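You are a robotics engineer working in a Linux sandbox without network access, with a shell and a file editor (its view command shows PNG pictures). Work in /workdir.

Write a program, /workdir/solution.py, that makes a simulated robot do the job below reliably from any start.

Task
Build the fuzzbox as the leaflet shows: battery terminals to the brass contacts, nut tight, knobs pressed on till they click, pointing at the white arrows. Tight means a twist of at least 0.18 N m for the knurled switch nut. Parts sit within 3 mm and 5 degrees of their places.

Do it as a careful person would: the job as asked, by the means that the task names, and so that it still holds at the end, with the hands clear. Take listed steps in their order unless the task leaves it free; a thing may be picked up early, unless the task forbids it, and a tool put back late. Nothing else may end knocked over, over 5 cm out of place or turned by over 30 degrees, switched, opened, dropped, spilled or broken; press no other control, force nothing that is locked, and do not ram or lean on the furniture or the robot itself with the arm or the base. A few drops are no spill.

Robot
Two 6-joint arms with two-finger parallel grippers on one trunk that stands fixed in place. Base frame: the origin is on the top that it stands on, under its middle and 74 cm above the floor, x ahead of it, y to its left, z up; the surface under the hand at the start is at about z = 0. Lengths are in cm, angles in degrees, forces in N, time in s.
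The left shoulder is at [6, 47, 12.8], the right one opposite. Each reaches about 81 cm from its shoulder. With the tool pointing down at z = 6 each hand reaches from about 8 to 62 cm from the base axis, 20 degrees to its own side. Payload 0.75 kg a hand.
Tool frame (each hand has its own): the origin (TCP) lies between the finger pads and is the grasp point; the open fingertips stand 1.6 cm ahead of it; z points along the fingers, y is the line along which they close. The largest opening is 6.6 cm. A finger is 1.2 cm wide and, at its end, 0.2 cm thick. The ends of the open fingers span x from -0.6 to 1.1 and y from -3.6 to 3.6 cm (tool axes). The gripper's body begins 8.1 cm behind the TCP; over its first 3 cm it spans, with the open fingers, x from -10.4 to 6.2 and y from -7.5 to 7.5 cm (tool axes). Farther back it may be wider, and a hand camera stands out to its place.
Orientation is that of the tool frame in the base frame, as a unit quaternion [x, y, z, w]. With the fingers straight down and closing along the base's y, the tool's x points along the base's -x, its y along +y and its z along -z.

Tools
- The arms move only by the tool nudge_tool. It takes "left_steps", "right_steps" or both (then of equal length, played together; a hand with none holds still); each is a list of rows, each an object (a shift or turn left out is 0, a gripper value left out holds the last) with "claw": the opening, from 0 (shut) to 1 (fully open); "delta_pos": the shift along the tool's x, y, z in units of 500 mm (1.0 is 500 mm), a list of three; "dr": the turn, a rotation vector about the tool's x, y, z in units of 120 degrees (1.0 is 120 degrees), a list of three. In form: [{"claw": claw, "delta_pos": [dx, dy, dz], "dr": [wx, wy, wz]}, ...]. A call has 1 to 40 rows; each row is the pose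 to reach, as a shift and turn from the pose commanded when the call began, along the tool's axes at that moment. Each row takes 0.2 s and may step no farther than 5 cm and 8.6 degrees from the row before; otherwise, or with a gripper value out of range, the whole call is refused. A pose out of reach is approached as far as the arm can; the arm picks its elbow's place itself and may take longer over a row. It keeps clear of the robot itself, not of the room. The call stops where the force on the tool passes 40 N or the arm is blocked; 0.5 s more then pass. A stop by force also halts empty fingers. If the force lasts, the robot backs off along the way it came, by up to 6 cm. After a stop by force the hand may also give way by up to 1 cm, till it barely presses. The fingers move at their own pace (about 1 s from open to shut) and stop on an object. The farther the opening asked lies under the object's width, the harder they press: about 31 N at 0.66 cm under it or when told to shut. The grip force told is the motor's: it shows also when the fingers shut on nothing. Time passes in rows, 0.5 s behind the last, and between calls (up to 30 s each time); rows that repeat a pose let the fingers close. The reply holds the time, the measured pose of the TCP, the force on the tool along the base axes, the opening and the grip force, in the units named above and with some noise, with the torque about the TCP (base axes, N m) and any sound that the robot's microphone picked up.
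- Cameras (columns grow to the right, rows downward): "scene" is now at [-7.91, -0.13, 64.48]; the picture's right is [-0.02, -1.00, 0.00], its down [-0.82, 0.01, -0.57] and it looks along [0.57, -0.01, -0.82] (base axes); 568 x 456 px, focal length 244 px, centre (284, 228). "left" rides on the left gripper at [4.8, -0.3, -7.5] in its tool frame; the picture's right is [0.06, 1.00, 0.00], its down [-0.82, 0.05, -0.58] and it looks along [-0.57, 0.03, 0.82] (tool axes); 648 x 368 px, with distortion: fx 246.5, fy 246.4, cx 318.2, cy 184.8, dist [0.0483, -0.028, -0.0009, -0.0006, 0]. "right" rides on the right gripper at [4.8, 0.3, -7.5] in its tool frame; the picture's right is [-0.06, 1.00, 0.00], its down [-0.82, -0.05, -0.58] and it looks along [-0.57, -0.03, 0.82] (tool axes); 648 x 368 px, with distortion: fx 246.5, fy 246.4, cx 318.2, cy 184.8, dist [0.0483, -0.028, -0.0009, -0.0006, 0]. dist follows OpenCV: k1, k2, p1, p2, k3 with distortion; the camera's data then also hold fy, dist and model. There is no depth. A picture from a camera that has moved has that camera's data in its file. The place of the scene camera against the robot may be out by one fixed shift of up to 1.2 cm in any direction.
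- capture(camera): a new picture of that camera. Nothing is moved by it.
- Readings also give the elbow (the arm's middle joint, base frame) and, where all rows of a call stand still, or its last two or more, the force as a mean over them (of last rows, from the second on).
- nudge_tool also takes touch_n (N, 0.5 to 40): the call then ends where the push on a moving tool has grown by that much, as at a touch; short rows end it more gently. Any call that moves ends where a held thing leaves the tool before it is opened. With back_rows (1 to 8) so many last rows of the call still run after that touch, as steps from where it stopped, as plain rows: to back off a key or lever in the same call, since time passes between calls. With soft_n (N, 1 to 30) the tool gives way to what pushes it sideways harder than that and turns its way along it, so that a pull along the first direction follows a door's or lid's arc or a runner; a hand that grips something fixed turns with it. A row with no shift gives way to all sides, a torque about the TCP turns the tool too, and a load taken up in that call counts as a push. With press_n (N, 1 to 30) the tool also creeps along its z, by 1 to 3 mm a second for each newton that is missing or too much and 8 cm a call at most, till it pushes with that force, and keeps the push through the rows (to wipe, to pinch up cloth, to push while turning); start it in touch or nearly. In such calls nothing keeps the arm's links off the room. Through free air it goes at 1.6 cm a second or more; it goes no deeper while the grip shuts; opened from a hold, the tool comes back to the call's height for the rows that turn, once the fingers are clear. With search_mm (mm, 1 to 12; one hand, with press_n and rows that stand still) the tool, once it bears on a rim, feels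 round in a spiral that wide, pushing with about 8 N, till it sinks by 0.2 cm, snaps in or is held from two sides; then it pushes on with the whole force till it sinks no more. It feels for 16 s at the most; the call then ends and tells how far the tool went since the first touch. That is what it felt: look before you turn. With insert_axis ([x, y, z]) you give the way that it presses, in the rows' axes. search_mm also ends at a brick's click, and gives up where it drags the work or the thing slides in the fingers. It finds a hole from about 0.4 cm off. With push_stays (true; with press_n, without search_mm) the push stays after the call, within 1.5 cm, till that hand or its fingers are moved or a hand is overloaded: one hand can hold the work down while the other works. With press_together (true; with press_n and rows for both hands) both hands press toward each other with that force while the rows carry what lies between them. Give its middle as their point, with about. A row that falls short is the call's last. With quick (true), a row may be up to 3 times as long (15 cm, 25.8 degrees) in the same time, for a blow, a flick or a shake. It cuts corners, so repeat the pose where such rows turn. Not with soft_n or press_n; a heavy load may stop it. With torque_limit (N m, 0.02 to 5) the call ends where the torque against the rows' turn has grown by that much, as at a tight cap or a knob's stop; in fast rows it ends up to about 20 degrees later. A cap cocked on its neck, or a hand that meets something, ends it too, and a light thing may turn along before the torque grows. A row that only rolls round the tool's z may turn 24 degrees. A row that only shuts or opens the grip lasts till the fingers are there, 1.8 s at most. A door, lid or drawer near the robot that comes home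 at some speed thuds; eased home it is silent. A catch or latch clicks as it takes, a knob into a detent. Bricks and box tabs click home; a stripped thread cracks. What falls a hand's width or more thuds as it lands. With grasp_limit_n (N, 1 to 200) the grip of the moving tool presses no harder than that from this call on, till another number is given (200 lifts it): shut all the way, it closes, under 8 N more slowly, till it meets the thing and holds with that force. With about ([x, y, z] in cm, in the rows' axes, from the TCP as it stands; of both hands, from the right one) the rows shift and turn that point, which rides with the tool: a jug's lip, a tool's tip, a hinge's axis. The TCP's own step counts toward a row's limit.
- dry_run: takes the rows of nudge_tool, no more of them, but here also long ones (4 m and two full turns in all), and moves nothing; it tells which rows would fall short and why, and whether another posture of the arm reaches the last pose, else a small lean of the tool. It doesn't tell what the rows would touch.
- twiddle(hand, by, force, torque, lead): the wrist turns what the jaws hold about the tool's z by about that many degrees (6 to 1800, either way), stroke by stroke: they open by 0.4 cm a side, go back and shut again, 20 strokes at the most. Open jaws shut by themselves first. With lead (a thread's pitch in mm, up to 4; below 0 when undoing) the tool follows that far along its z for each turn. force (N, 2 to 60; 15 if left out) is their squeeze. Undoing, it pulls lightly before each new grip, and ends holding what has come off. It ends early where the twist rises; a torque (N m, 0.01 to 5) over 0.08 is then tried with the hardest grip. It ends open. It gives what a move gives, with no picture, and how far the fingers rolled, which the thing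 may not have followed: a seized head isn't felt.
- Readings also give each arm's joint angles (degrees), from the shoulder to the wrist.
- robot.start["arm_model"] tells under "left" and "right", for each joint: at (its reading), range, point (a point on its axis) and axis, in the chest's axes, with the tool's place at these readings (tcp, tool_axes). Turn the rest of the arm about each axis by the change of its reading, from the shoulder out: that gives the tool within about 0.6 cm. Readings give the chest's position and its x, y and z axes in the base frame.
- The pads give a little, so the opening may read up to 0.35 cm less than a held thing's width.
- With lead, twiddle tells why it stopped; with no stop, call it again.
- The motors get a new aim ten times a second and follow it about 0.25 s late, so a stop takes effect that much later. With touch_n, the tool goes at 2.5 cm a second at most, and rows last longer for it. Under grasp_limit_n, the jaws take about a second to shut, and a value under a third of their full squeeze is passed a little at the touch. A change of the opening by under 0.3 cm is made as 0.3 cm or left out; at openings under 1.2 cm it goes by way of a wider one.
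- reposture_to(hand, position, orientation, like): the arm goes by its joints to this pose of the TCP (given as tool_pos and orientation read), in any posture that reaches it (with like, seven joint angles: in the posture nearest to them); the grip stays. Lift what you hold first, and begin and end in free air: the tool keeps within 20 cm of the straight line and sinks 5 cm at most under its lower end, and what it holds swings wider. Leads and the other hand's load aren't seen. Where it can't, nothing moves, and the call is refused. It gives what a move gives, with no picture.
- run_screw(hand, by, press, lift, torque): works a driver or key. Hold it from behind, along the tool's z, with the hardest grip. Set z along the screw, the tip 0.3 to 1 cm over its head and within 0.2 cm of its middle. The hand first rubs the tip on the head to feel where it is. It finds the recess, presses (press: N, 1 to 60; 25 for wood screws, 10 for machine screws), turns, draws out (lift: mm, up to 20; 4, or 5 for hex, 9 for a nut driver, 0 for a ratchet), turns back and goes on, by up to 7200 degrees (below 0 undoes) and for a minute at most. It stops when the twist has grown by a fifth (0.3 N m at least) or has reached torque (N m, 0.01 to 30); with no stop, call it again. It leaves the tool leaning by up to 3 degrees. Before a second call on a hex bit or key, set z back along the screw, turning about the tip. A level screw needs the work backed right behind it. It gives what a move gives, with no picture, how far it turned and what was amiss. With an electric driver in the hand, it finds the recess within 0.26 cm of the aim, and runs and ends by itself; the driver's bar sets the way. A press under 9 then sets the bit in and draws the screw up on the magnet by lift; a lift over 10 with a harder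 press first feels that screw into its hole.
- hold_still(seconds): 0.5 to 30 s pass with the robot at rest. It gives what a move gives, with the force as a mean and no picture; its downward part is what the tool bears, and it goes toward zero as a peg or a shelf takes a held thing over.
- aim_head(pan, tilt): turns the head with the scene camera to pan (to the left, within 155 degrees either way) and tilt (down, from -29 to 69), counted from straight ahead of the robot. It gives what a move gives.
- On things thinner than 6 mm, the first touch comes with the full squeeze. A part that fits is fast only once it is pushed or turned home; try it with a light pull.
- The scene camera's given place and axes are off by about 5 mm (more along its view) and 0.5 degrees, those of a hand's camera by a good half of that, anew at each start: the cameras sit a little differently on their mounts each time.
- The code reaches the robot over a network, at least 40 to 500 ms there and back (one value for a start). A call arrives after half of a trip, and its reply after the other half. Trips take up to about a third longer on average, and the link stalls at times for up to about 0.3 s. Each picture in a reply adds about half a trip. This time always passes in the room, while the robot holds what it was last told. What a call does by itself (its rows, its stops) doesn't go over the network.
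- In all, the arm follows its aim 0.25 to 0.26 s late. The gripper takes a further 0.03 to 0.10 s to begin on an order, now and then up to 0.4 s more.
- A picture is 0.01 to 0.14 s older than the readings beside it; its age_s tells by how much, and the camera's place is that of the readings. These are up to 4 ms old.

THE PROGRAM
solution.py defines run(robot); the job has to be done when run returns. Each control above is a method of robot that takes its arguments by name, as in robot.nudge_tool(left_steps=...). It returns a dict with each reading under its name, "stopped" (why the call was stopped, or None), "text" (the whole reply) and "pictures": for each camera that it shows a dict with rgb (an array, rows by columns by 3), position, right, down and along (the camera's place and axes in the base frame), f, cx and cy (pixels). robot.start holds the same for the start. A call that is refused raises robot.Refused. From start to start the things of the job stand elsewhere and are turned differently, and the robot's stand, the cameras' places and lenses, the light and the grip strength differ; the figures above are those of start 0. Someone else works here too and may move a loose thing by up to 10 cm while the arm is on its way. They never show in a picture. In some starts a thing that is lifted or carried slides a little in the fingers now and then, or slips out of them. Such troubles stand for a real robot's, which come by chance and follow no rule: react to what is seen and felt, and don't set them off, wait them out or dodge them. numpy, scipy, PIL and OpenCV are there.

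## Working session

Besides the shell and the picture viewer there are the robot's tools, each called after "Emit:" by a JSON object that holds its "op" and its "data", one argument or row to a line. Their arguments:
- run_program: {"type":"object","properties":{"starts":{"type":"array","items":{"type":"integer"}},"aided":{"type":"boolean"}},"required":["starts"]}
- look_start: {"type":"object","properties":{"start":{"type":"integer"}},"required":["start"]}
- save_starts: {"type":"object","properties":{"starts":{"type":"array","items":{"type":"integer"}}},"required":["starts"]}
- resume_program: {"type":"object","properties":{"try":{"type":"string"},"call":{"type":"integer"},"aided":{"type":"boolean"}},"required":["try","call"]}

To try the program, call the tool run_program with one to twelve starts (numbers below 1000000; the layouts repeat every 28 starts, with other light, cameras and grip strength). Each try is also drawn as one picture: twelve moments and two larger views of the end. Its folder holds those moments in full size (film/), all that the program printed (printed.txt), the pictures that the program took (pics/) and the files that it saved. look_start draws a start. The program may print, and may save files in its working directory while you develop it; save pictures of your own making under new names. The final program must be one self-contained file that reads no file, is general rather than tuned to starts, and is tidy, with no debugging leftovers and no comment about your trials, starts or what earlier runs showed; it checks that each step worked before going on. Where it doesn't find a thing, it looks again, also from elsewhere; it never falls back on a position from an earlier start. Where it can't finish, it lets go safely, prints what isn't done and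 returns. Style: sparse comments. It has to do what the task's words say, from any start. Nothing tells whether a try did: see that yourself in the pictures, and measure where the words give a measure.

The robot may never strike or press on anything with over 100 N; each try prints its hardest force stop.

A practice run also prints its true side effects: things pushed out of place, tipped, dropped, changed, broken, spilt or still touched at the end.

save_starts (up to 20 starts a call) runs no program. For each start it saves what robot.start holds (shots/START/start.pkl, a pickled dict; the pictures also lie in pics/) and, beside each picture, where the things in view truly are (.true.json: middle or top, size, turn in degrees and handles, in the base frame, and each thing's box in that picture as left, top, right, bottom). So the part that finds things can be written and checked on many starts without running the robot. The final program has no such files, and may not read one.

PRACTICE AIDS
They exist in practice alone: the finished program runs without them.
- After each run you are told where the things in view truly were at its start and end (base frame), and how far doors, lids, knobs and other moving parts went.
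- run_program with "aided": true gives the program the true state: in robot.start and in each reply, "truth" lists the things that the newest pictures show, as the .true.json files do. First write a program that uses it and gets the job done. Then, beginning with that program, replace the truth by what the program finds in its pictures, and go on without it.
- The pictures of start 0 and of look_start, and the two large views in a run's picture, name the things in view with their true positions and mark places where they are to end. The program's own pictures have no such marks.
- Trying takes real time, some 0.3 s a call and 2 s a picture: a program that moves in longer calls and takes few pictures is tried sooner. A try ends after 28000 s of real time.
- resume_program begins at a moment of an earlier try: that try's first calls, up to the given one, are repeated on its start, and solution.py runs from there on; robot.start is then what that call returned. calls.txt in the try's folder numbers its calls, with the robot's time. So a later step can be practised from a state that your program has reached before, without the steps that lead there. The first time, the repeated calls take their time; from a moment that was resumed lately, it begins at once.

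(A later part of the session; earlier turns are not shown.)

View /workdir/start0/pics/000_scene.png

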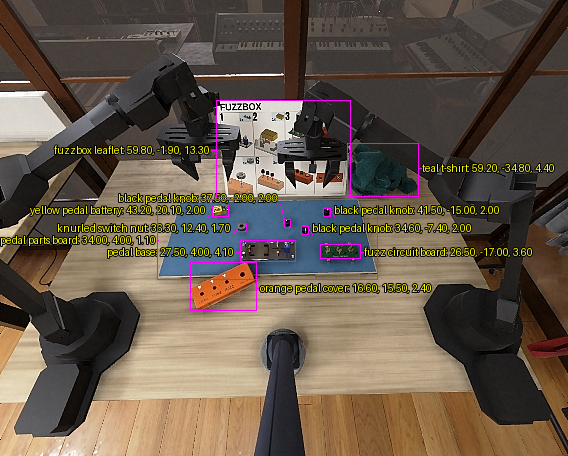

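```bash
cd /workdir; grep -v "^  \[" runs/022_start4/printed.txt | cut -c1-170 | sed -n 1,150p
```

```text
[2] t=3.4 L  [27. 35. 20.] y-30 err [-0.17 -0.06  0.3 ] [-1.  -0.5 -0. ] f [ 3.5 -3.4  1.7] w 6.6   
[3] t=6.5 R  [ 27. -35.  20.] y30 err [-0.24 -0.26  0.41] [ 1.  -0.3  0.1] f [3.7 2.8 1. ] w 6.6   
[5] t=10.9 R  [25.15  0.27 15.92] y30 err [-0.    0.04  1.18] [ 1.  -0.8 -0.1] f [-2.  -6.7 -1.7] w 6.6   
[7] t=17.3 R  [29.32  0.05 10.84] y-50 err [-0.03  0.05  0.78] [ 0.8 -0.5  0.3] f [-3.1 -7.  -1.3] w 6.6   
[9] t=21.0 R  [27.29  2.75 11.42] y0 err [0.01 0.07 0.79] [ 0.5 -0.8 -0.1] f [-3.3 -8.6 -1.4] w 6.6   
[11] t=25.7 R  [26.84  0.67 11.16] y85 err [-0.12 -0.01  0.39] [ 0.3 -0.4 -0. ] f [2.7 6.2 0.4] w 6.6   
[13] t=29.6 R  [ 27. -35.  20.] y30 err [ 0.03 -0.04  0.04] [ 0.8  0.3 -0.3] f [ 3.7  1.7 -0.1] w 6.6   
[14] t=33.0 L  [23.48  6.76 15.87] y-30 err [ 0.25 -0.08  0.79] [-0.7 -0.7  0.1] f [-1.8  6.1 -1. ] w 6.6   
[16] t=39.0 L  [28.75  7.38 10.8 ] y50 err [-0.01 -0.04  0.4 ] [-0.3 -0.5  0.3] f [-4.2  5.9 -1. ] w 6.6   
[18] t=42.6 L  [26.73  4.83 11.42] y0 err [ 0.12 -0.08  0.2 ] [-0.1 -0.2 -0. ] f [-2.8  6.7 -0.8] w 6.6   
[20] t=47.3 L  [26.3   6.99 11.16] y-85 err [-0.01 -0.05  0.13] [-0.  -0.   0.2] f [ 2.9 -5.7 -0.7] w 6.6   
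[22] t=50.8 L  [27. 35. 20.] y-30 err [ 0.11 -0.08 -0.04] [-0.5  0.1 -0.3] f [ 0.5  0.  -3.7] w 6.6   
CHECKPOINT a call 23 base [26.33  3.86  1.35] -89.9
[24] t=53.9 L  [33.83 21.33  9.85] y-22 err [ 0.1  -0.17  0.28] [-0.6 -0.7  0.1] f [-3.6  3.3  0.5] w 6.6   
[27] t=63.1 L  [33.43 21.89  5.86] y-177 err [ 0.07 -0.2   0.14] [ 0.1 -0.2 -0.4] f [0.7 0.5 2.6] w 3.9   
[29] t=64.8 Ls [33.38 21.87  4.41] y-177 err [-0.03 -0.13  0.14] [-0.1  0.1  0.1] f [ 0.2 -0.9  2.7] w 3.9   
[30] t=66.0 Ls [33.38 21.87  3.31] y-177 err [ 0.13 -0.07  0.09] [-0.1 -0.2 -0.3] f [ 1.1 -0.9  2.4] w 3.9   
[32] L grip 0.0 -> 2.55 f [ 0.3  0.3 -0.1]  
[33] t=69.6 L  [33.44 21.63  5.37] y-177 err [ 0.01 -0.02 -0.23] [ 0.2  0.3 -0. ] f [-0.4  0.1 -3.8] w 2.55   
  hold battery pad at [-0.    0.01  0.12] up [ 0.05 -0.01 -1.  ]
[35] t=74.3 L  [26.35  5.8   7.97] y-90 err [-0.06  0.    0.09] [0.4 0.1 0.3] f [-1.   4.9 -0.5] w 2.55   
  hold battery pad at [-0.   -0.01  0.15] up [ 0.07 -0.01 -1.  ]
[37] t=76.0 L  [26.43  5.75  7.99] y-90 err [0.03 0.12 0.07] [-0.1 -0.3 -0.2] f [-3.2  7.1 -1.3] w 2.55   
[38] t=77.2 Ls [26.43  5.75  6.65] y-90 err [-0.02  0.08  0.01] [-0.1 -0.2  0.2] f [ 0.8 -1.4  1.9] w 2.55 off [-0.08 -0.01  2.71  0.17 -0.15  0.15]  
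  hold battery pad at [-0.   -0.02  0.14] up [ 0.07 -0.01 -1.  ]
[40] t=79.0 Ls [26.43  5.76  6.1 ] y-90 err [ 0.02  0.03 -0.02] [-0.1  0.   0.2] f [ 0.3 -2.   1.8] w 2.55 off [-0.02  0.02  2.13 -0.04 -0.1   0.21]  
[41] t=80.3 Lt [26.43  5.76  5.35] y-90 err [ 0.03  0.04 -0.11] [ 0.3 -0.2 -0.2] f [ 1.1 -0.6  2.3] w 2.55 off [-0.05  0.04  1.29  0.2   0.31 -0.18]  
[42] t=81.7 Lt [26.43  5.76  4.78] y-90 err [ 0.01  0.07 -0.06] [ 0.2 -0.1 -0.2] f [ 0.1 -1.9  1.8] w 2.55 off [-0.08  0.02  0.78  0.12  0.22 -0.25]  
[43] t=83.1 Lt [26.43  5.76  4.22] y-90 err [0.03 0.06 0.09] [-0.  -0.2 -0.2] f [-0.2 -2.1  5.6] w 2.55 off [-0.06  0.04  0.35  0.22 -0.02 -0.24]  
[44] t=84.5 Lt [26.43  5.76  3.65] y-90 err [0.1  0.04 0.37] [-0.  -0.2 -0.2] f [ 0.3  0.2 13.6] w 2.55 off [-0.04  0.11  0.07  0.22 -0.02 -0.15]  
  hold battery pad at [ 0.01 -0.01  0.13] up [ 0.07 -0.01 -1.  ]
LOWER battery True aside [0. 0.] off [ 0.01  0.05  0.09  0.18  0.14 -0.31]
[46] L grip 3.9 -> 3.94 f [-1.5  2.8 -2. ]  
[47] t=87.8 L  [26.48  5.95  7.48] y-90 err [-0.04  0.05 -0.08] [ 0.2  0.1 -0. ] f [-0.9  0.8 -4.3] w 3.94   
MISS battery [-0.02  0.03  0.22  0.22  1.69 -0.2 ]
CHECKPOINT bat call 48 base [26.43  3.86  1.32] -90.2
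[49] t=91.5 L  [27. 35. 20.] y-30 err [-0.17 -0.03 -0.05] [-0.3  0.2 -0.1] f [ 4.  -3.4  1. ] w 3.94   
[50] t=94.5 R  [ 25.3 -16.4  14. ] y90 err [-0.19  0.1   0.16] [ 0.6 -0.6  0.2] f [-2.5 -3.9 -0.4] w 6.6   
[52] t=98.4 R  [ 25.23 -16.68   6.88] y90 err [-0.11  0.07  0.11] [ 0.2 -0.2  0.2] f [0.7 0.7 3.2] w 5.7   
[54] t=100.1 Rs [ 25.28 -16.72   4.48] y90 err [-0.14  0.02  0.04] [0.2 0.2 0.1] f [0.3 0.6 3.1] w 5.7   
[55] t=101.3 Rs [ 25.28 -16.72   3.38] y90 err [0.08 0.02 0.08] [-0.1 -0.1 -0.4] f [0.6 0.7 1.8] w 5.7   
[57] R grip 0.0 -> 4.3 f [0.6 0.6 0.4]  
[58] t=104.9 R  [ 25.2  -16.72   5.39] y89 err [0.12 0.16 0.05] [-0.1  0.1 -0.1] f [ 0.   0.2 -4.4] w 4.3   
  hold circuit board pad at [ 0.   -0.02  0.05] up [ 0.01  0.   -1.  ]
[60] t=108.7 R  [19.37  4.14  9.85] y90 err [-0.02  0.11 -0.13] [-0.1 -0.2 -0.1] f [-2.7 -8.3 -1.9] w 4.3   
  hold circuit board pad at [ 0.01 -0.02  0.05] up [ 0.01 -0.   -1.  ]
[62] t=110.9 R  [26.35  6.09  9.87] y89 err [ 0.01  0.   -0.2 ] [ 0.1 -0.2  0.3] f [ -3.6 -10.5  -2.4] w 4.3   
[63] t=112.3 Rs [26.35  6.09  6.78] y89 err [ 0.07 -0.14 -0.31] [-0.7  0.3 -0.2] f [0.1 1.7 1.6] w 4.3 off [ 0.15  0.06  1.69 -0.25 -0.67 -0.17]  
  hold circuit board pad at [ 0.   -0.02  0.04] up [ 0.01  0.   -1.  ]
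[65] t=114.0 Rs [26.35  6.09  6.22] y89 err [ 0.03 -0.05 -0.11] [-0.6  0.3  0.2] f [ 0.3 -1.3  0.4] w 4.3 off [ 0.06  0.03  1.34 -0.32 -0.63  0.2 ]  
[66] t=115.4 Rt [26.35  6.09  5.47] y89 err [-0.01  0.1  -0.33] [-0.4  0.2  0. ] f [2.5 3.7 2.3] w 4.3 off [-0.09 -0.02  0.37 -0.23 -0.39  0.03]  
[67] t=116.8 Rt [26.35  6.09  4.97] y89 err [-0.    0.06 -0.07] [-0.4  0.2  0. ] f [-2.9 -7.6 -0.1] w 4.3 off [-0.05 -0.01  0.14 -0.23 -0.39  0.  ]  
[68] t=118.1 Rt [26.35  6.09  4.47] y89 err [0.01 0.07 0.42] [-0.4  0.2  0. ] f [ 2.5  5.7 12.8] w 4.3 off [-0.06 -0.    0.13 -0.23 -0.39  0.  ]  
  hold circuit board pad at [-0.   -0.02  0.03] up [ 0.01  0.   -1.  ]
LOWER circuit board True aside [0. 0.] off [-0.1  -0.07  0.08  0.05 -0.16  0.1 ]
[70] R grip 5.7 -> 5.71 f [-2.1 -5.4 -1.6]  
[71] t=121.5 R  [26.36  6.1   8.27] y89 err [-0.02 -0.    0.2 ] [ 0.3 -0.2 -0.1] f [ 0.4  0.8 -2.9] w 5.71   
MISS circuit board [-0.09 -0.07 -0.04 -0.3  -0.07  0.11]
CHECKPOINT cir call 72 base [26.34  3.94  1.32] -90.5
[73] t=126.3 R  [ 27. -35.  20.] y30 err [-0.18  0.06  0.11] [0.6 0.7 0.5] f [3.  2.5 2. ] w 5.71   
[74] t=128.5 L  [33.3  29.95 13.5 ] y6 err [-0.05  0.03 -0.07] [-0.4 -0.1 -0.2] f [-3.6  3.5 -1. ] w 3.94   
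[75] L grip 6.6 -> 6.6 f [ 2.4 -2.1  0.8]  
[77] t=135.4 L  [31.99 29.33  7.36] y4 err [-0.05 -0.22  0.02] [-0.2  0.1  0.3] f [ 0.7 -0.4  2.2] w 6.6   
[79] t=137.1 Ls [32.05 29.38  5.66] y4 err [ 0.1  -0.11 -0.02] [-0.4 -0.   0.3] f [ 0.5 -0.1  2.3] w 6.6   
[80] t=138.3 Ls [32.05 29.38  4.56] y4 err [ 0.07 -0.09  0.  ] [ 0.2  0.2 -0.2] f [ 1.1 -0.1  3.3] w 6.6   
[82] L grip 0.0 -> 5.74 f [0.1 0.8 0.1]  
[83] t=141.9 L  [32.13 29.25  6.54] y4 err [ 0.08 -0.07 -0.13] [ 0.1  0.1 -0. ] f [-0.1 -0.5 -5.1] w 5.74   
  hold cover pad at [ 0.02 -0.01 -0.05] up [ 0.01  0.02 -1.  ]
[85] t=147.1 L  [19.32  5.64 11.69] y-91 err [ 0.17  0.11 -0.29] [ 0.6 -0.8 -0.1] f [-1.6  6.6 -2.6] w 5.74   
  hold cover pad at [ 0.02 -0.02 -0.01] up [-0.    0.01 -1.  ]
[87] t=149.4 L  [26.3   3.57 11.76] y-90 err [0.04 0.16 0.06] [ 0.2 -0.3 -0.1] f [-3.8  6.9 -3.6] w 5.74   
[88] t=150.8 Ls [26.3   3.57  8.32] y-90 err [ 0.07  0.11 -0.08] [ 0.3 -0.2 -0.2] f [ 0.5 -1.   1.7] w 5.74 off [-0.13  0.09  3.02  0.24  0.3  -0.19]  
  hold cover pad at [ 0.01 -0.01 -0.01] up [-0.  0. -1.]
[90] t=152.5 Ls [26.32  3.58  7.77] y-91 err [-0.1   0.07 -0.19] [ 0.4  0.2 -0.2] f [-0.8  0.   0.7] w 5.74 off [-0.1  -0.1   2.36 -0.2   0.39 -0.16]  
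[91] t=153.7 Ls [26.32  3.58  7.77] y-91 err [-0.04 -0.01  0.08] [ 0.4  0.2 -0.2] f [-3.   7.9 -1.8] w 5.74 off [-0.01 -0.04  2.63 -0.2   0.39 -0.16]  
[92] t=155.1 Lt [26.32  3.58  7.02] y-91 err [-0.02  0.13 -0.13] [-0.1 -0.1 -0. ] f [ 1.1 -1.6  0.7] w 5.74 off [-0.12 -0.01  1.67  0.15 -0.09 -0.05]  
[93] t=156.4 Lt [26.32  3.58  6.5 ] y-91 err [ 0.07 -0.    0.01] [-0.1 -0.1 -0. ] f [-3.3  6.6 -0.7] w 5.74 off [ 0.01  0.08  1.28  0.15 -0.09 -0.04]  
[94] t=157.9 Lt [26.32  3.58  5.97] y-91 err [0.05 0.02 0.01] [-0.1  0.  -0.1] f [ 1.1 -0.9  1.6] w 5.74 off [-0.01  0.05  0.76 -0.01 -0.1  -0.12]  
[95] t=159.3 Lt [26.32  3.58  5.45] y-91 err [0.05 0.   0.08] [-0.2 -0.1 -0. ] f [ 0.8 -1.6  2. ] w 5.74 off [ 0.01  0.06  0.31  0.08 -0.17 -0.02]  
[96] t=160.7 Lt [26.32  3.58  4.92] y-91 err [0.06 0.03 0.24] [-0.2 -0.1  0.1] f [ 1.9 -1.6 10.4] w 5.74 off [-0.02  0.06 -0.06  0.08 -0.17  0.15]  
  hold cover pad at [ 0.01 -0.01 -0.03] up [-0.    0.01 -1.  ]
LOWER cover True aside [0. 0.] off [ 0.   -0.03 -0.08 -0.09 -0.11 -0.06]
[98] L grip 6.6 -> 6.6 f [-0.7  2.  -2.7]  
[99] t=164.1 L  [26.42  3.75  8.61] y-90 err [ 0.01 -0.01  0.21] [-0.1 -0.2 -0.1] f [ 0.2  0.8 -3.4] w 6.6   
MISS cover [-0.02 -0.03  0.01 -0.54 -0.16 -0.14]
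CHECKPOINT cov call 100 base [26.38  3.89  1.33] -90.4
[101] t=168.6 L  [38.61  9.38  9.3 ] y-25 err [-0.14 -0.04 -0.12] [-0.3  0.1  0.1] f [ 0.7 -2.3  2.6] w 6.6   
[103] t=171.3 L  [37.62  9.57  5.29] y-61 err [0.08 0.08 0.05] [ 0.   0.  -0.3] f [ 1.8 -1.3  1.9] w 4.09   
[105] t=173.1 Ls [37.62  9.52  4.09] y-61 err [0.01 0.08 0.1 ] [-0.3 -0.1  0.3] f [ 1.2 -1.3  1.9] w 4.09   
[106] t=174.3 Ls [37.62  9.52  2.99] y-61 err [-0.06  0.14 -0.07] [ 0.2  0.3 -0.1] f [-2.1  3.6  5.5] w 4.09   
[107] t=175.5 Ls [37.62  9.52  2.99] y-61 err [ 0.13 -0.09  0.03] [-0.2 -0.3  0. ] f [-2.9  3.8  0.2] w 4.09   
[108] t=176.7 Ls [37.62  9.52  2.99] y-61 err [ 0.02 -0.09  0.1 ] [ 0. -0.  0.] f [-3.7  6.7 -0.4] w 4.09   
[110] L grip 0.0 -> 2.5 f [-3.2  4.3  0.1]  
[111] t=180.3 L  [37.7   9.36  5.33] y-61 err [-0.05 -0.18 -0.02] [-0.3  0.  -0. ] f [ 0.4  0.  -4.3] w 2.5   
  hold nut pad at [-0.13  0.23  0.16] up [ 0.02 -0.   -1.  ]
[113] t=183.6 L  [26.55 -2.27 10.23] y-67 err [ 0.03 -0.03 -0.21] [ 0.5 -0.   0.3] f [-3.7  8.3 -1.1] w 2.5 off [-0.04  0.01  2.35 -0.5  -0.05  0.27]  
  hold nut pad at [-0.14  0.24  0.13] up [ 0.01  0.   -1.  ]
[115] t=185.3 L  [26.56 -2.28 10.2 ] y-67 err [ 0.01  0.05 -0.17] [ 0.2  0.1 -0.1] f [  4.1 -11.    0. ] w 2.5 off [-0.01 -0.06  2.39 -0.17 -0.13 -0.15]  
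[116] t=186.4 Ls [26.56 -2.28 10.  ] y-67 err [ 0.04  0.07 -0.21] [ 0.4 -0.  -0.1] f [-0.7  2.2  0.7] w 2.5 off [-0.04 -0.09  2.14 -0.38 -0.03 -0.14]  
  hold nut pad at [-0.15  0.25  0.12] up [ 0.01  0.   -1.  ]
[118] t=188.1 Ls [26.57 -2.3   9.44] y-67 err [ 0.01  0.09 -0.13] [0.9 0.4 0.1] f [-1.4  3.9 -1.3] w 2.5 off [ 0.02 -0.12  1.69 -0.88 -0.49  0.15]  
[119] t=189.3 Ls [26.57 -2.3   9.44] y-67 err [ 0.03  0.03 -0.12] [0.8 0.4 0.1] f [-2.   4.9 -1. ] w 2.5 off [-0.01 -0.06  1.69 -0.78 -0.54  0.14]  
[120] t=190.7 Lt [26.57 -2.3   8.69] y-67 err [-0.01  0.05 -0.31] [ 0.9  0.3 -0.1] f [ 3.  -3.8  1.2] w 2.5 off [ 0.03 -0.08  0.75 -0.83 -0.39 -0.08]  
[121] t=192.1 Lt [26.57 -2.3   8.24] y-67 err [ 0.02  0.02 -0.18] [ 0.7  0.2 -0.1] f [ 2.9 -3.2  2.2] w 2.5 off [-0.01 -0.05  0.43 -0.68 -0.33 -0.07]  
[122] t=193.4 Lt [26.57 -2.3   7.79] y-67 err [ 0.02 -0.02  0.14] [ 0.5  0.1 -0.1] f [0.4 1.5 1.2] w 2.5 off [-0.02 -0.    0.3  -0.47 -0.17 -0.07]  
[123] t=194.8 Lt [26.57 -2.3   7.34] y-67 err [ 0.12 -0.01  0.36] [ 0.4  0.  -0.1] f [ 2.5 -2.6 12.6] w 2.5 off [-0.12 -0.02  0.07 -0.42 -0.07 -0.06]  
  hold nut pad at [-0.13  0.24  0.14] up [ 0.03  0.01 -1.  ]
LOWER nut True aside [0. 0.] off [-0.09  0.07  0.04  0.37  0.28 -0.68]
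[125] L grip 4.1 -> 4.11 f [-1.5  3.6 -2. ]  
[126] t=198.1 L  [26.8  -2.35 11.67] y-67 err [-0.08  0.07  0.05] [-0.3 -0.2  0.1] f [ 0.2  1.5 -3. ] w 4.11   
MISS nut [-0.02 -0.05  0.34 -1.65  0.21 -0.66]
CHECKPOINT nut call 127 base [26.4   3.87  1.35] -90.4
[128] t=200.4 L  [26.41  5.87 13.04] y-90 err [-0.06 -0.06  0.1 ] [ 0.  0. -0.] f [ 3.6 -8.4  0. ] w 4.11   
[129] L grip 6.6 -> 6.6 f [-0.3  0.9 -1.6]  
[131] t=205.3 L  [25.2  11.74  9.73] y-98 err [ 0.05 -0.06  0.28] [-0.6  0.   0.3] f [-0.1 -1.1  2.4] w 0.0   
[132] t=206.5 Ls [25.2  11.74  7.53] y-98 err [-0.06 -0.03  0.2 ] [-0.7 -0.2  0.1] f [ 0.8 -0.2  2.2] w 0.0   
[133] t=207.7 Ls [25.2  11.74  7.53] y-98 err [ 0.04 -0.1   0.13] [-0.2 -0.1  0.1] f [-2.4  3.4  1.2] w 0.0   
[134] t=209.0 Lt [25.2  11.74  6.43] y-98 err [ 0.22 -0.24  0.42] [-0.6 -0.3  0. ] f [ 0.4 -0.3  5.5] w 0.0   
[135] t=210.4 Lt [25.2  11.74  6.08] y-98 err [ 0.36 -0.33  0.73] [-1.  -0.6  0.3] f [-0.9 -0.4  9. ] w 0.0   
[136] t=211.8 Lt [25.2  11.74  5.73] y-98 err [ 0.42 -0.4   1.11] [-1.5 -0.8  0.4] f [-0.9 -0.8 11.9] w 0.0   
[137] t=215.8 R  [26.36 -1.64  9.35] y66 err [ 0.01 -0.01  0.08] [-0.1 -0.2 -0.1] f [1.  0.  2.9] w 4.0   
[139] t=217.5 Rs [26.37 -1.49  7.75] y66 err [ 0.07 -0.05  0.12] [-0.2 -0.2 -0. ] f [2.3 0.7 2.4] w 4.0   
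[140] R grip 4.0 -> 4.0 f [-1.6 -4.2 -1.1]  
[141] R roll -150 -> 149 tw -0.02 w 4.0 z 8.05 f [ 0.2  0.8 -0.2]  
[143] t=222.9 Rs [26.18 -1.76  7.55] y-144 err [-0.    0.05 -0.14] [-0.6  0.1  0.1] f [1.1 1.6 1.4] w 4.0   
[144] R grip 0.0 -> 2.5 f [-1.9 -3.9 -1.3]  
[145] R roll 300 -> -149 tw 0.05 w 2.5 z 7.63 f [-0.9 -2.7 -0.7]  
[146] R grip 4.0 -> 4.0 f [-1.6 -3.7 -2.3]  
[147] R roll -299 -> 150 tw -0.01 w 4.0 z 7.86 f [-1.  -3.2 -1.3]  
[149] t=238.5 Rs [26.14 -1.82  7.49] y-144 err [ 0.12  0.03 -0.1 ] [-0.7  0.1  0.3] f [0.6 0.4 1.4] w 4.0   
[150] t=239.7 Rs [26.14 -1.82  7.49] y-144 err [0.08 0.14 0.24] [-0.7  0.4  0. ] f [-3.2 -6.4  0.3] w 4.0   
[151] t=240.9 Rs [26.14 -1.82  7.49] y-144 err [-0.01  0.04 -0.  ] [-0.8  0.4 -0.4] f [1.4 0.6 2.7] w 4.0   
[152] R grip 0.0 -> 2.67 f [ 1.3  0.2 -0.1]  
[153] R roll 300 -> -150 tw 0.03 w 2.5 z 7.69 f [0.5 0.5 0. ]  
[154] R grip 4.0 -> 4.0 f [-0.3 -1.6 -0.8]  
[155] R roll -300 -> 149 tw 0.0 w 4.0 z 7.77 f [-1.1 -2.3 -0.6]  
[157] t=256.5 Rs [26.11 -1.83  7.43] y-144 err [ 0.06  0.01 -0.06] [-0.8  0.3  0.1] f [1.1 1.  2.2] w 4.0   
[158] R grip 0.0 -> 2.68 f [ 0.9  2.4 -0.5]  
[159] R roll 300 -> -149 tw -0.01 w 2.68 z 7.51 f [ 1.1  1.6 -0.2]  
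[160] R grip 4.0 -> 3.98 f [-0.9  0.6 -0.8]  
[161] R roll -299 -> 149 tw -0.01 w 3.98 z 7.57 f [-1.8 -3.  -1.5]  
[163] t=272.1 Rs [26.06 -1.85  7.37] y-144 err [ 0.1  -0.11 -0.26] [-0.9  0.2 -0. ] f [0.5 2.3 1.5] w 3.98   
[164] t=273.2 R  [26.06 -1.85  7.97] y-144 err [-0.04 -0.13 -0.15] [-0.4  0.2  0.1] f [ 3.3  4.7 -1.5] w 3.98   
[165] t=274.4 Rs [26.06 -1.85  7.37] y-144 err [-0.17 -0.04  0.12] [ 0.1 -0.   0.1] f [ 0.3 -0.3  1.4] w 3.98   
[166] t=275.6 Rs [26.06 -1.85  7.37] y-144 err [-0.11  0.14  0.31] [ 0.4 -0.  -0. ] f [-2.6 -6.6  0.6] w 3.98   
[167] R grip 0.0 -> 2.61 f [ 1.7  1.8 -0.1]  
[168] R roll 300 -> -150 tw 0.04 w 2.5 z 7.65 f [2.  1.6 3.3]  
[169] R grip 4.0 -> 4.0 f [ 1.9  3.5 -0.3]  
[170] R roll -300 -> 149 tw -0.01 w 4.0 z 7.84 f [-1.9 -3.8 -1.1]  
[172] t=293.3 Rs [25.91 -1.86  7.31] y-144 err [-0.01  0.04  0.16] [ 0.2  0.1 -0. ] f [0.  0.7 2.1] w 4.0   
```

```bash
cd /workdir; grep -v "^  \[" runs/022_start4/printed.txt | cut -c1-170 | sed -n 185,290p; cat runs/022_start4/calls.txt | sed -n 140,150p | cut -c1-200
```

```text
[212] R grip 4.0 -> 4.0 f [-0.6 -3.7 -1.6]  
[213] R roll -300 -> 150 tw 0.02 w 4.0 z 7.43 f [ 0.2  1.  -1.1]  
[215] t=401.0 Rs [24.33 -2.11  7.15] y-142 err [-0.05  0.07  0.  ] [ 0.1 -0.1  0.1] f [-0.2 -1.4  0.9] w 4.0   
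[216] R grip 0.0 -> 2.68 f [-0.6 -4.4 -0.6]  
[217] R roll 300 -> 43 tw -0.1 w 2.67 z 7.17 f [ 1.7  1.5 -0.1] stopped in row 12 (right hand): the torque grew by the amount asked; the commanded pose is now the measure
turned 3102.8169245339477 [0.05, 0.03, -0.01, 0.04, 0.07, 0.07, 0.06, 0.07, 0.05, 0.04]
[218] R grip 4.0 -> 3.98 f [-1.  -2.2 -1.5]  
[219] R roll -106 -> 149 tw 0.02 w 3.98 z 7.22 f [1.5 3.9 0.7]  
[220] R RESYNC [23.71 -1.77  7.2 ]
[222] t=414.7 Rs [23.78 -2.15  7.15] y-142 err [-0.12  0.13 -0.25] [-0.7  0.9  0.2] f [-0.4 -0.2  7.8] w 3.93   
[223] t=415.9 R  [23.78 -2.15  7.75] y-142 err [-0.21 -0.2  -0.83] [-1.   0.8 -0. ] f [ 2.2  5.6 -0.9] w 3.98   
[224] t=417.0 Rs [23.78 -2.15  7.15] y-142 err [-0.04  0.05 -0.25] [-0.9  0.4  0.1] f [-3.3 -8.5  5. ] w 3.94   
[225] t=418.2 R  [23.78 -2.15  7.75] y-142 err [-0.14 -0.16 -0.8 ] [-1.   0.3  0.2] f [ 2.7  7.3 -1.1] w 3.98   
[226] t=419.4 Rs [23.78 -2.15  7.15] y-142 err [-0.11 -0.11 -0.24] [-0.8  0.2 -0.2] f [-3.3 -7.6  2.5] w 3.96   
[227] R grip 0.0 -> 2.5 f [1.9 5.  3.7]  
[228] R roll 10 -> 141 tw 0.18 w 2.5 z 6.90 f [-0.3  1.4 -0.6]  
[229] R roll 4 -> 137 tw 0.26 w 2.5 z 6.90 f [-0.4  1.2  0. ]  
[230] R roll 4 -> 133 tw 0.29 w 2.5 z 6.91 f [ 0.2  1.8 -0.5]  
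[231] R roll 2 -> 131 tw 0.27 w 2.5 z 6.91 f [-1.6 -0.3 -0.9]  
[232] R roll 2 -> 129 tw 0.25 w 2.5 z 6.91 f [-2.5 -0.3 -0.9]  
[233] R roll 4 -> 125 tw 0.29 w 2.5 z 6.90 f [-1.5 -0.9 -0.5]  
[234] R roll 2 -> 123 tw 0.31 w 2.5 z 6.89 f [-0.8  2.9  0.5]  
[235] R roll 2 -> 121 tw 0.3 w 2.5 z 6.89 f [0.8 4.6 0.9]  
[236] R roll 2 -> 119 tw 0.29 w 2.5 z 6.89 f [-0.8  2.9 -0.1]  
[237] R roll 2 -> 117 tw 0.31 w 2.5 z 6.89 f [-1.   3.   0.2]  
[238] R roll 2 -> 115 tw 0.32 w 2.5 z 6.89 f [-0.8  2.3 -0.1]  
[239] R roll 2 -> 113 tw 0.34 w 2.5 z 6.89 f [-1.6  1.7  0.1]  
twists [0, 0.18, 0.26, 0.29, 0.27, 0.25, 0.29, 0.31, 0.3, 0.29, 0.31, 0.32, 0.34]
[240] R grip 4.0 -> 3.94 f [2.2 1.8 5.6]  
nut height 0.10189168560799367
[243] t=440.7 R  [ 27. -35.  20.] y30 err [-0.21  0.03 -0.36] [-0.4  0.6 -0.1] f [3.1 1.4 0.4] w 4.0   
[244] t=442.3 L  [25.65 11.28 10.85] y-100 err [ 0.32 -0.36  1.66] [-2.5 -1.   0.4] f [-1.1  0.1 -4. ] w 0.0   
[245] t=446.5 L  [27. 35. 20.] y-30 err [0.09 0.07 0.49] [-2.4 -0.9  0.6] f [-4.1  1.7 -3.3] w 0.0   
CHECKPOINT tight call 245 base [25.06  3.39  1.34] -102.7
[246] t=450.4 R  [37.68 -1.63  9.8 ] y28 err [ 0.01 -0.11 -0.47] [-0.3  0.5 -0.1] f [-5.6 -8.7 -1.5] w 4.0   
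[247] R grip 6.6 -> 6.6 f [-2.1 -4.  -1.6]  
[249] t=455.6 R  [36.29 -1.98  5.92] y85 err [ 0.07 -0.1  -0.06] [-0.3  0.4 -0.2] f [ 5.4  7.6 -0.2] w 3.3   
[251] t=457.2 Rs [36.3  -2.01  4.53] y86 err [ 0.17  0.06 -0.36] [-0.1  0.4 -0.4] f [1.3 1.2 1.8] w 3.3   
[252] t=458.3 Rs [36.3  -2.01  3.43] y86 err [ 0.01 -0.03 -0.45] [-0.4  0.2 -0. ] f [-2.1 -3.9 -0.2] w 3.3   
[253] t=459.5 R  [36.3  -2.01  4.03] y86 err [ 0.04  0.07 -0.1 ] [-0.2  0.   0.2] f [ 0.4  0.3 -3. ] w 3.3   
[254] t=460.7 Rs [36.3  -2.01  3.43] y86 err [-0.08 -0.06 -0.1 ] [-0.1  0.3  0.2] f [0.7 1.3 2.2] w 3.3   
[256] R grip 0.0 -> 1.81 f [2.6 4.7 1.4]  
[257] t=464.3 R  [36.16 -2.11  5.27] y86 err [-0.02  0.03  0.15] [-0.1  0.   0.3] f [ 1.   0.4 -3.9] w 1.81   
  hold knob pad at [ 0.17 -0.1   0.01] up [-0.18 -0.   -0.98]
[259] t=467.5 R  [26.23  8.85  9.73] y49 err [-0.05 -0.12 -0.01] [ 0.2 -0.   0.1] f [ -2.8 -10.7  -1.7] w 1.81 off [ 0.12 -0.02  2.42 -0.01  0.23  0.09]  
  hold knob pad at [ 0.22 -0.12  0.06] up [-0.19 -0.01 -0.98]
[261] t=469.1 R  [26.26  8.83  9.78] y50 err [-0.04 -0.16 -0.69] [-0.6  0.3 -0.2] f [1.1 2.8 1. ] w 1.81 off [ 0.19 -0.01  1.74 -0.16 -0.65 -0.17]  
[262] t=470.4 Rs [26.26  8.83  9.57] y50 err [ 0.11 -0.01  0.01] [-0.5 -0.2  0. ] f [-2.4 -8.5 -0.8] w 1.81 off [-0.    0.13  2.23  0.28 -0.45  0.  ]  
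  hold knob pad at [ 0.24 -0.13  0.08] up [-0.19 -0.01 -0.98]
[264] t=472.1 Rs [26.26  8.84  9.04] y50 err [ 0.04 -0.08 -0.14] [-0.9  0.2 -0.1] f [0.4 0.9 1.9] w 1.81 off [ 0.11  0.06  1.53  0.04 -0.92 -0.05]  
[265] t=473.3 Rs [26.26  8.84  9.04] y50 err [0.09 0.05 0.09] [-0.5  0.1 -0.1] f [-3.  -9.1 -1.6] w 1.81 off [-0.05  0.08  1.75 -0.   -0.5  -0.12]  
[266] t=474.5 Rs [26.26  8.84  9.04] y50 err [ 0.1   0.04 -0.09] [-0.7  0.  -0. ] f [2.  3.3 1.3] w 1.81 off [-0.04  0.1   1.58  0.15 -0.69 -0.05]  
[267] t=475.9 Rt [26.26  8.84  8.29] y50 err [ 0.   -0.02  0.12] [-0.9  0.4  0. ] f [1.  0.3 2.8] w 1.81 off [ 0.06  0.    1.04 -0.2  -0.96  0.04]  
[268] t=477.2 Rt [26.26  8.84  7.89] y50 err [-0.01  0.01  0.16] [-0.8  0.3 -0.1] f [0.9 0.2 1. ] w 1.81 off [ 0.03 -0.01  0.67 -0.11 -0.87 -0.12]  
[269] t=478.7 Rt [26.26  8.84  7.48] y50 err [ 0.01 -0.   -0.  ] [-0.8  0.3 -0. ] f [2.6 2.3 3.9] w 1.81 off [ 0.03  0.01  0.1  -0.09 -0.85 -0.02]  
[270] t=480.1 Rt [26.26  8.84  7.07] y50 err [0.03 0.04 0.34] [-0.5  0.2 -0.2] f [ 1.2  6.1 12. ] w 1.81 off [-0.02  0.02  0.04 -0.06 -0.52 -0.19]  
  hold knob pad at [ 0.21 -0.12  0.06] up [-0.2  -0.01 -0.98]
LOWER knob True aside [0. 0.] off [ 0.01 -0.05  0.05 -0.17 -1.07  0.37]
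[272] t=481.9 Rt [26.27  8.84  7.05] y50 err [0.03 0.02 0.34] [-1.   0.1  0.4] f [ 1.7  4.4 12.1] w 1.81 off [ 0.01  0.03  0.04  0.1  -0.99  0.4 ]  
[273] t=483.3 Rt [26.27  8.84  6.7 ] y50 err [0.06 0.11 0.66] [-0.4  0.   0. ] f [ 0.6  2.1 13.9] w 1.81 off [-0.1   0.03  0.01  0.07 -0.4   0.03]  
[274] t=484.7 Rt [26.27  8.84  6.35] y50 err [0.07 0.12 0.99] [ 0.2 -0.1  0.1] f [ 0.7  1.9 17.2] w 1.81 off [-0.13  0.04 -0.01  0.07  0.18  0.06]  
[275] t=486.1 Rt [26.27  8.84  6.  ] y50 err [0.09 0.08 1.23] [ 0.9 -0.6  0.1] f [-0.1  1.6 17. ] w 1.81 off [-0.14  0.08 -0.12  0.35  0.96  0.15]  snap
clicked True
[276] R grip 3.3 -> 3.31 f [-0.4 -1.2 -1.8]  
[277] t=488.8 R  [26.43  8.8  10.33] y50 err [-0.05 -0.13  0.15] [ 0.3 -0.2  0. ] f [ 0.9 -0.1 -2.8] w 3.31   
MISS knob [-0.01 -0.04  0.09 -0.16 -1.1  -0.42]
CHECKPOINT k0 call 278 base [25.17  3.51  1.26] -103.1
[279] t=492.1 R  [40.47 -7.2   9.85] y24 err [-0.08 -0.11 -0.19] [-0.1  0.  -0.2] f [5.5 6.  0.3] w 3.31   
[280] R grip 6.6 -> 6.6 f [3.7 3.8 0.9]  
[282] t=498.8 R  [40.65 -7.28  5.85] y-81 err [0.1  0.02 0.23] [ 0.3 -0.2 -0. ] f [-5.3 -6.2 -1.9] w 3.3   
[284] t=500.4 Rs [40.78 -7.19  4.46] y-79 err [0.03 0.06 0.29] [ 0.2 -0.  -0. ] f [2.  0.9 1.3] w 3.3   
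[285] t=501.6 Rs [40.78 -7.19  3.36] y-79 err [ 0.09 -0.08  0.16] [ 0.2  0.  -0.1] f [0.4 1.2 2.2] w 3.3   
[287] R grip 0.0 -> 1.86 f [3.6 6.2 2.1]  
[288] t=505.1 R  [40.84 -7.34  5.42] y-80 err [ 0.06  0.09 -0.  ] [-0.1 -0.  -0. ] f [ 0.2  0.3 -4.3] w 1.86   
  hold knob pad at [-0.16 -0.04  0.21] up [-0.02  0.01 -1.  ]
[291] t=513.4 R  [25.7   6.17 10.45] y91 err [-0.02  0.07 -0.05] [ 0.1  0.2 -0.3] f [ -3.8 -10.8  -2.9] w 1.86 off [-0.07 -0.04  2.97 -0.19  0.1  -0.26]  
  hold knob pad at [-0.11 -0.03  0.29] up [-0.03  0.01 -1.  ]
[293] t=515.0 R  [25.68  6.11 10.53] y92 err [-0.06  0.04 -0.07] [-0.1  0.1 -0. ] f [ 4.7 11.8  1.2] w 1.86 off [-0.02 -0.06  2.95 -0.07 -0.08 -0.03]  
[294] t=516.2 Rs [25.68  6.11  9.73] y92 err [0.03 0.06 0.04] [-0.4  0.2  0.4] f [-0.9 -1.2  1.1] w 1.86 off [-0.05  0.02  2.27 -0.15 -0.41  0.42]  
  hold knob pad at [-0.12 -0.04  0.28] up [-0.03  0.01 -1.  ]
[296] t=517.8 Rs [25.68  6.12  9.17] y92 err [ 0.07  0.09 -0.08] [-0.2  0.1  0.2] f [0.6 2.4 1.7] w 1.86 off [-0.09  0.05  1.59 -0.05 -0.21  0.2 ]  
[297] t=519.0 Rs [25.68  6.12  9.17] y92 err [0.03 0.02 0.08] [-0.4  0.3  0.1] f [ -3.4 -10.3  -1.1] w 1.86 off [-0.01  0.02  1.75 -0.17 -0.41  0.14]  
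[298] t=520.4 Rt [25.68  6.12  8.42] y92 err [-0.   -0.06 -0.17] [-0.9  0.2  0.2] f [1.9 2.2 2.3] w 1.86 off [ 0.1   0.02  0.75  0.04 -0.96  0.22]  
[299] t=521.7 Rt [25.68  6.12  8.02] y92 err [ 0.01 -0.02  0.09] [-0.7  0.1  0.2] f [ 0.8 -1.7  2.4] w 1.86 off [ 0.05  0.02  0.61  0.06 -0.71  0.19]  
[300] t=523.1 Rt [25.68  6.12  7.61] y92 err [0.01 0.   0.03] [-0.6  0.2  0.1] f [1.1 3.2 6.7] w 1.84 off [ 0.02  0.01  0.15 -0.04 -0.65  0.15]  
[301] t=524.5 Rt [25.68  6.12  7.2 ] y92 err [0.03 0.04 0.38] [-0.2 -0.   0. ] f [ 3.1  6.3 13.5] w 1.81 off [-0.04  0.03  0.08  0.1  -0.21  0.02]  
  hold knob pad at [-0.15 -0.06  0.2 ] up [-0.05  0.02 -1.  ]
LOWER knob True aside [0. 0.] off [ 0.04 -0.04  0.21  0.75 -1.21 -3.79]
[303] t=526.2 Rt [25.66  6.14  7.43] y96 err [0.05 0.01 0.17] [-0.8  0.1 -0.4] f [ 2.8  7.  12.9] w 1.81 off [ 0.01  0.05  0.18  0.11 -0.83 -0.41]  
  hold knob pad at [-0.12 -0.06  0.21] up [-0.06  0.03 -1.  ]
[305] t=527.8 Rt [25.65  6.09  7.45] y98 err [0.05 0.02 0.15] [-0.8  0.3 -0.1] f [ 3.4  8.  12.2] w 1.81 off [ 0.01  0.04  0.16 -0.07 -0.82 -0.14]  
  hold knob pad at [-0.11 -0.06  0.24] up [-0.07  0.02 -1.  ]
[307] t=529.7 Rt [25.64  6.06  7.17] y99 err [ 0.05 -0.03  0.42] [-0.5  0.2 -0.3] f [ 2.9  5.8 12.8] w 1.81 off [ 0.04  0.05  0.12 -0.11 -0.51 -0.26]  
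[308] t=531.1 Rt [25.64  6.06  6.82] y99 err [ 0.05 -0.05  0.75] [ 0.5 -0.3 -0.1] f [ 1.1  0.3 12.3] w 1.81 off [ 0.02  0.06  0.09  0.16  0.52 -0.14]  
[309] t=532.5 Rt [25.64  6.06  6.47] y99 err [ 0.03 -0.01  1.  ] [ 0.6 -0.3  0. ] f [ 2.1  4.4 15.7] w 1.81 off [-0.03  0.04  0.    0.12  0.69  0.01]  snap
clicked True
[310] R grip 3.3 -> 3.31 f [ 0.  -3.  -1.7]  
[311] t=535.2 R  [25.58  5.85 10.46] y99 err [-0.05 -0.05  0.02] [ 0.  -0.1 -0.1] f [ 0.4  0.1 -2.3] w 3.31   
MISS knob [ 0.06  0.01  0.2   1.61 -0.39  1.01]
CHECKPOINT k1 call 312 base [25.16  3.55  1.22] -103.5
[313] t=539.4 R  [ 38.83 -16.33   9.8 ] y22 err [-0.19  0.04 -0.02] [ 0.4 -0.1  0.5] f [ 4.4  5.1 -0.6] w 3.31   
[314] R grip 6.6 -> 6.6 f [ 2.9  2.1 -0.4]  
[316] t=543.9 R  [ 37.44 -16.06   5.9 ] y70 err [-0.09  0.02  0.18] [ 0.3 -0.3 -0.6] f [0.6 0.6 1.2] w 3.3   
[318] t=545.5 Rs [ 37.43 -16.09   4.5 ] y71 err [0.   0.08 0.19] [ 0.1  0.1 -0.1] f [0.8 1.6 2.8] w 3.3   
[319] t=546.6 Rs [ 37.43 -16.09   3.4 ] y71 err [0.1  0.03 0.15] [-0.1 -0.1  0.1] f [0.  0.7 2.6] w 3.3   
[321] R grip 0.0 -> 1.88 f [2.8 2.6 2.3]  
140 218.8 s nudge_tool
141 221.2 s nudge_tool
142 221.5 s capture
143 222.9 s nudge_tool
144 224.9 s nudge_tool
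145 231.7 s nudge_tool
146 233.1 s nudge_tool
147 236.8 s nudge_tool
148 237.1 s capture
149 238.5 s nudge_tool
150 239.7 s nudge_tool
```

```bash
cd /workdir; grep -v "^  \[" runs/022_start5/printed.txt | cut -c1-170 | grep -n -E "snap|trouble|LOWER|MISS|turned|twists|nut height|hold cover" ; grep -n -i -E "heard|sound" runs/022_start5/printed.txt | head -3; grep -v "^  \[" runs/022_start5/printed.txt | cut -c1-170 | grep -B8 -A2 snap | tail -40
```

```text
33:LOWER battery False aside [0. 0.] off [ 0.06  0.06  0.7   0.17 -0.36 -0.17]
44:LOWER battery True aside [0. 0.] off [ 0.02  0.05  0.28  0.14 -0.46  0.11]
47:MISS battery [-0.1   0.03  0.4   0.29  0.62  0.37]
71:LOWER circuit board True aside [0. 0.] off [-0.07 -0.03  0.14  0.73  0.63  0.08]
74:MISS circuit board [-0.11 -0.03  0.05  0.81  0.75 -0.01]
86:  hold cover pad at [ 0.06 -0.    0.37] up [ 0.01 -0.   -1.  ]
88:trouble: stopped in row 5 (left hand): the held thing left the tool; the commanded pose is now the measured one
103:  hold cover pad at [ 0.11 -0.01  0.02] up [ 0.   -0.01 -1.  ]
105:  hold cover pad at [ 0.15 -0.01  0.7 ] up [ 0.01 -0.01 -1.  ]
108:  hold cover pad at [ 0.13 -0.01  0.74] up [ 0.01 -0.   -1.  ]
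118:  hold cover pad at [ 0.14 -0.    0.73] up [-0.01 -0.   -1.  ]
119:LOWER cover False aside [0. 0.] off [ 0.02  0.07  0.41 -0.06  1.1  -0.27]
121:  hold cover pad at [ 0.13 -0.01  0.74] up [-0.01 -0.   -1.  ]
130:  hold cover pad at [ 0.14 -0.    0.73] up [-0.01 -0.   -1.  ]
131:LOWER cover True aside [0. 0.] off [ 0.17  0.05 -0.13 -0.18 -0.14 -0.51]
134:MISS cover [ 0.08  0.04 -0.03 -0.66 -0.07 -0.5 ]
155:LOWER nut True aside [0. 0.] off [-0.05  0.09 -0.08  1.49  0.78  0.37]
158:MISS nut [ 0.01 -0.12  0.33  1.3   0.7   0.36]
218:turned 2258.4000037567102 [0.02, 0.05, 0.04, 0.05, 0.08, 0.09, 0.08]
231:twists [0, 0.19, 0.37, 0.33]
233:nut height 0.23263071335505092
258:LOWER knob True aside [0. 0.] off [-0.05 -0.03  0.04 -0.4  -1.4   3.36]
268:[294] t=470.7 Rt [27.33  8.1   5.38] y56 err [0.07 0.11 1.96] [ 1.2 -0.5 -0.3] f [-3.3 -5.8 21.8] w 1.8 off [-0.17  0.06 -0.09  0.22  1.25 -0.3 ]  snap
272:MISS knob [-0.08 -0.03  0.02  0.27 -0.56  0.18]
291:[318] t=500.9 Rt [26.75  5.1   7.11] y78 err [0.01 0.06 0.36] [ 0.2 -0.  -0. ] f [ 0.6  2.3 13.9] w 1.91 off [-0.07 -0.01  0.06 -0.04  0.21 -0.03]  snap
293:LOWER knob True aside [0. 0.] off [-0.05 -0.04  0.01  0.23 -0.62  0.53]
297:MISS knob [-0.04 -0.04  0.05  0.7  -0.26 -0.01]
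319:LOWER knob True aside [0. 0.] off [-0.05 -0.05  0.08 -0.17 -0.72  0.85]
321:[349] t=543.7 Rt [26.06  1.94  6.69] y76 err [0.06 0.08 0.61] [-0.4  0.3 -0.1] f [ 0.1  1.3 15.8] w 1.91 off [-0.08  0.04 -0.04 -0.17 -0.47 -0.09]  snap
325:MISS knob [-0.02 -0.05  0.09  1.23 -0.42  0.08]
  hold knob pad at [ 0.21 -0.09  0.08] up [-0.2   0.02 -0.98]
[287] t=462.2 Rt [27.34  8.1   7.43] y56 err [0.03 0.01 0.04] [-1.   0.2 -0.1] f [-0.5 -2.1  4.8] w 1.8 off [ 0.03  0.03  0.04  0.05 -1.04 -0.05]  
  hold knob pad at [ 0.22 -0.1   0.08] up [-0.2   0.02 -0.98]
[289] t=463.9 Rt [27.33  8.1   7.13] y56 err [0.06 0.06 0.3 ] [-0.7  0.2 -0.2] f [ 2.2  5.6 12.6] w 1.8 off [-0.04  0.05  0.   -0.07 -0.75 -0.16]  
[290] t=465.3 Rt [27.33  8.1   6.78] y56 err [0.02 0.08 0.66] [-0.2 -0.  -0.3] f [ 1.6  4.6 14.2] w 1.8 off [-0.07  0.01  0.01  0.05 -0.2  -0.3 ]  
[291] t=466.6 Rt [27.33  8.1   6.43] y56 err [0.04 0.11 0.99] [ 0.6 -0.4 -0.3] f [ 0.2  2.3 17. ] w 1.8 off [-0.14  0.02 -0.    0.23  0.67 -0.31]  
[292] t=468.0 Rt [27.33  8.1   6.08] y56 err [0.05 0.12 1.33] [ 0.9 -0.4 -0.3] f [-0.2  0.9 17.7] w 1.8 off [-0.16  0.03 -0.02  0.19  0.93 -0.27]  
[293] t=469.4 Rt [27.33  8.1   5.73] y56 err [0.08 0.13 1.66] [ 1.2 -0.5 -0.3] f [-1.7 -0.9 22.1] w 1.8 off [-0.19  0.06 -0.04  0.22  1.25 -0.29]  
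[294] t=470.7 Rt [27.33  8.1   5.38] y56 err [0.07 0.11 1.96] [ 1.2 -0.5 -0.3] f [-3.3 -5.8 21.8] w 1.8 off [-0.17  0.06 -0.09  0.22  1.25 -0.3 ]  snap
clicked True
[295] R grip 3.3 -> 3.31 f [-0.1  1.8 -1.3]  
--
  hold knob pad at [ 0.17 -0.    0.17] up [-0.01  0.02 -1.  ]
[311] t=492.7 R  [26.75  5.07 10.39] y77 err [ 0.07 -0.05  0.05] [ 0.1 -0.1  0.1] f [ -3.7 -10.3  -1.5] w 1.91 off [0.03 0.09 2.98 0.11 0.11 0.1 ]  
[312] t=493.9 Rs [26.75  5.07  9.67] y77 err [-0.17  0.03 -0.14] [-0.1  0.1  0.2] f [1.1 1.6 2.2] w 1.91 off [ 0.01 -0.17  2.09 -0.06 -0.1   0.17]  
  hold knob pad at [ 0.15 -0.01  0.13] up [-0.01  0.02 -1.  ]
[314] t=495.5 Rs [26.75  5.1   9.08] y78 err [-0.01 -0.03 -0.06] [-0.1  0.1 -0.1] f [0.3 0.6 2.1] w 1.91 off [ 0.03 -0.01  1.61 -0.08 -0.15 -0.05]  
[315] t=496.9 Rt [26.75  5.1   8.33] y78 err [ 0.04 -0.03 -0.02] [ 0.   0.1 -0.2] f [0.4 0.5 0.8] w 1.91 off [ 0.02  0.04  0.9  -0.1  -0.02 -0.15]  
[316] t=498.2 Rt [26.75  5.1   7.92] y78 err [ 0.01 -0.01 -0.05] [-0.2  0.1 -0. ] f [-0.1  1.   1.8] w 1.91 off [ 0.02  0.01  0.46 -0.09 -0.18 -0.02]  
[317] t=499.6 Rt [26.75  5.1   7.52] y78 err [0.04 0.06 0.06] [-0.   0.1  0. ] f [1.6 3.2 9.5] w 1.91 off [-0.06  0.02  0.17 -0.1  -0.03  0.01]  
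[318] t=500.9 Rt [26.75  5.1   7.11] y78 err [0.01 0.06 0.36] [ 0.2 -0.  -0. ] f [ 0.6  2.3 13.9] w 1.91 off [-0.07 -0.01  0.06 -0.04  0.21 -0.03]  snap
  hold knob pad at [ 0.19 -0.01  0.2 ] up [-0.02  0.03 -1.  ]
LOWER knob True aside [0. 0.] off [-0.05 -0.04  0.01  0.23 -0.62  0.53]
--
[342] t=535.2 Rs [26.08  1.97  8.93] y77 err [-0.01  0.02 -0.08] [-0.5  0.2  0.1] f [0.1 0.5 2.5] w 1.91 off [ 0.   -0.01  1.6  -0.07 -0.56  0.11]  
[343] t=536.6 Rt [26.08  1.97  8.18] y77 err [ 0.    0.07 -0.13] [-0.6  0.3  0. ] f [-0.8 -0.6  1.6] w 1.91 off [-0.04 -0.02  0.79 -0.14 -0.66  0.04]  
[344] t=537.9 Rt [26.08  1.97  7.77] y77 err [-0.02 -0.02 -0.14] [-0.6  0.3 -0. ] f [0.  1.6 2.4] w 1.91 off [ 0.05 -0.02  0.38 -0.13 -0.67 -0.01]  
[345] t=539.2 Rt [26.08  1.97  7.36] y77 err [ 0.02 -0.02  0.03] [-0.5  0.2 -0. ] f [0.5 2.1 8.9] w 1.91 off [ 0.04  0.01  0.14 -0.14 -0.51 -0.05]  
[346] t=540.6 Rt [26.08  1.97  6.96] y77 err [0.05 0.06 0.42] [-0.3  0.2  0.2] f [ 1.2  1.2 13.1] w 1.91 off [-0.05  0.03  0.13 -0.15 -0.34  0.19]  
  hold knob pad at [-0.   -0.01  0.07] up [-0.01  0.01 -1.  ]
LOWER knob True aside [0. 0.] off [-0.05 -0.05  0.08 -0.17 -0.72  0.85]
[348] t=542.4 Rt [26.06  1.94  7.04] y76 err [0.08 0.1  0.35] [-0.6  0.4  0.2] f [-0.3 -0.3 12.8] w 1.91 off [-0.09  0.05  0.06 -0.23 -0.7   0.19]  
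[349] t=543.7 Rt [26.06  1.94  6.69] y76 err [0.06 0.08 0.61] [-0.4  0.3 -0.1] f [ 0.1  1.3 15.8] w 1.91 off [-0.08  0.04 -0.04 -0.17 -0.47 -0.09]  snap
clicked True
[350] R grip 3.3 -> 3.31 f [-1.9 -4.  -1.7]  
```

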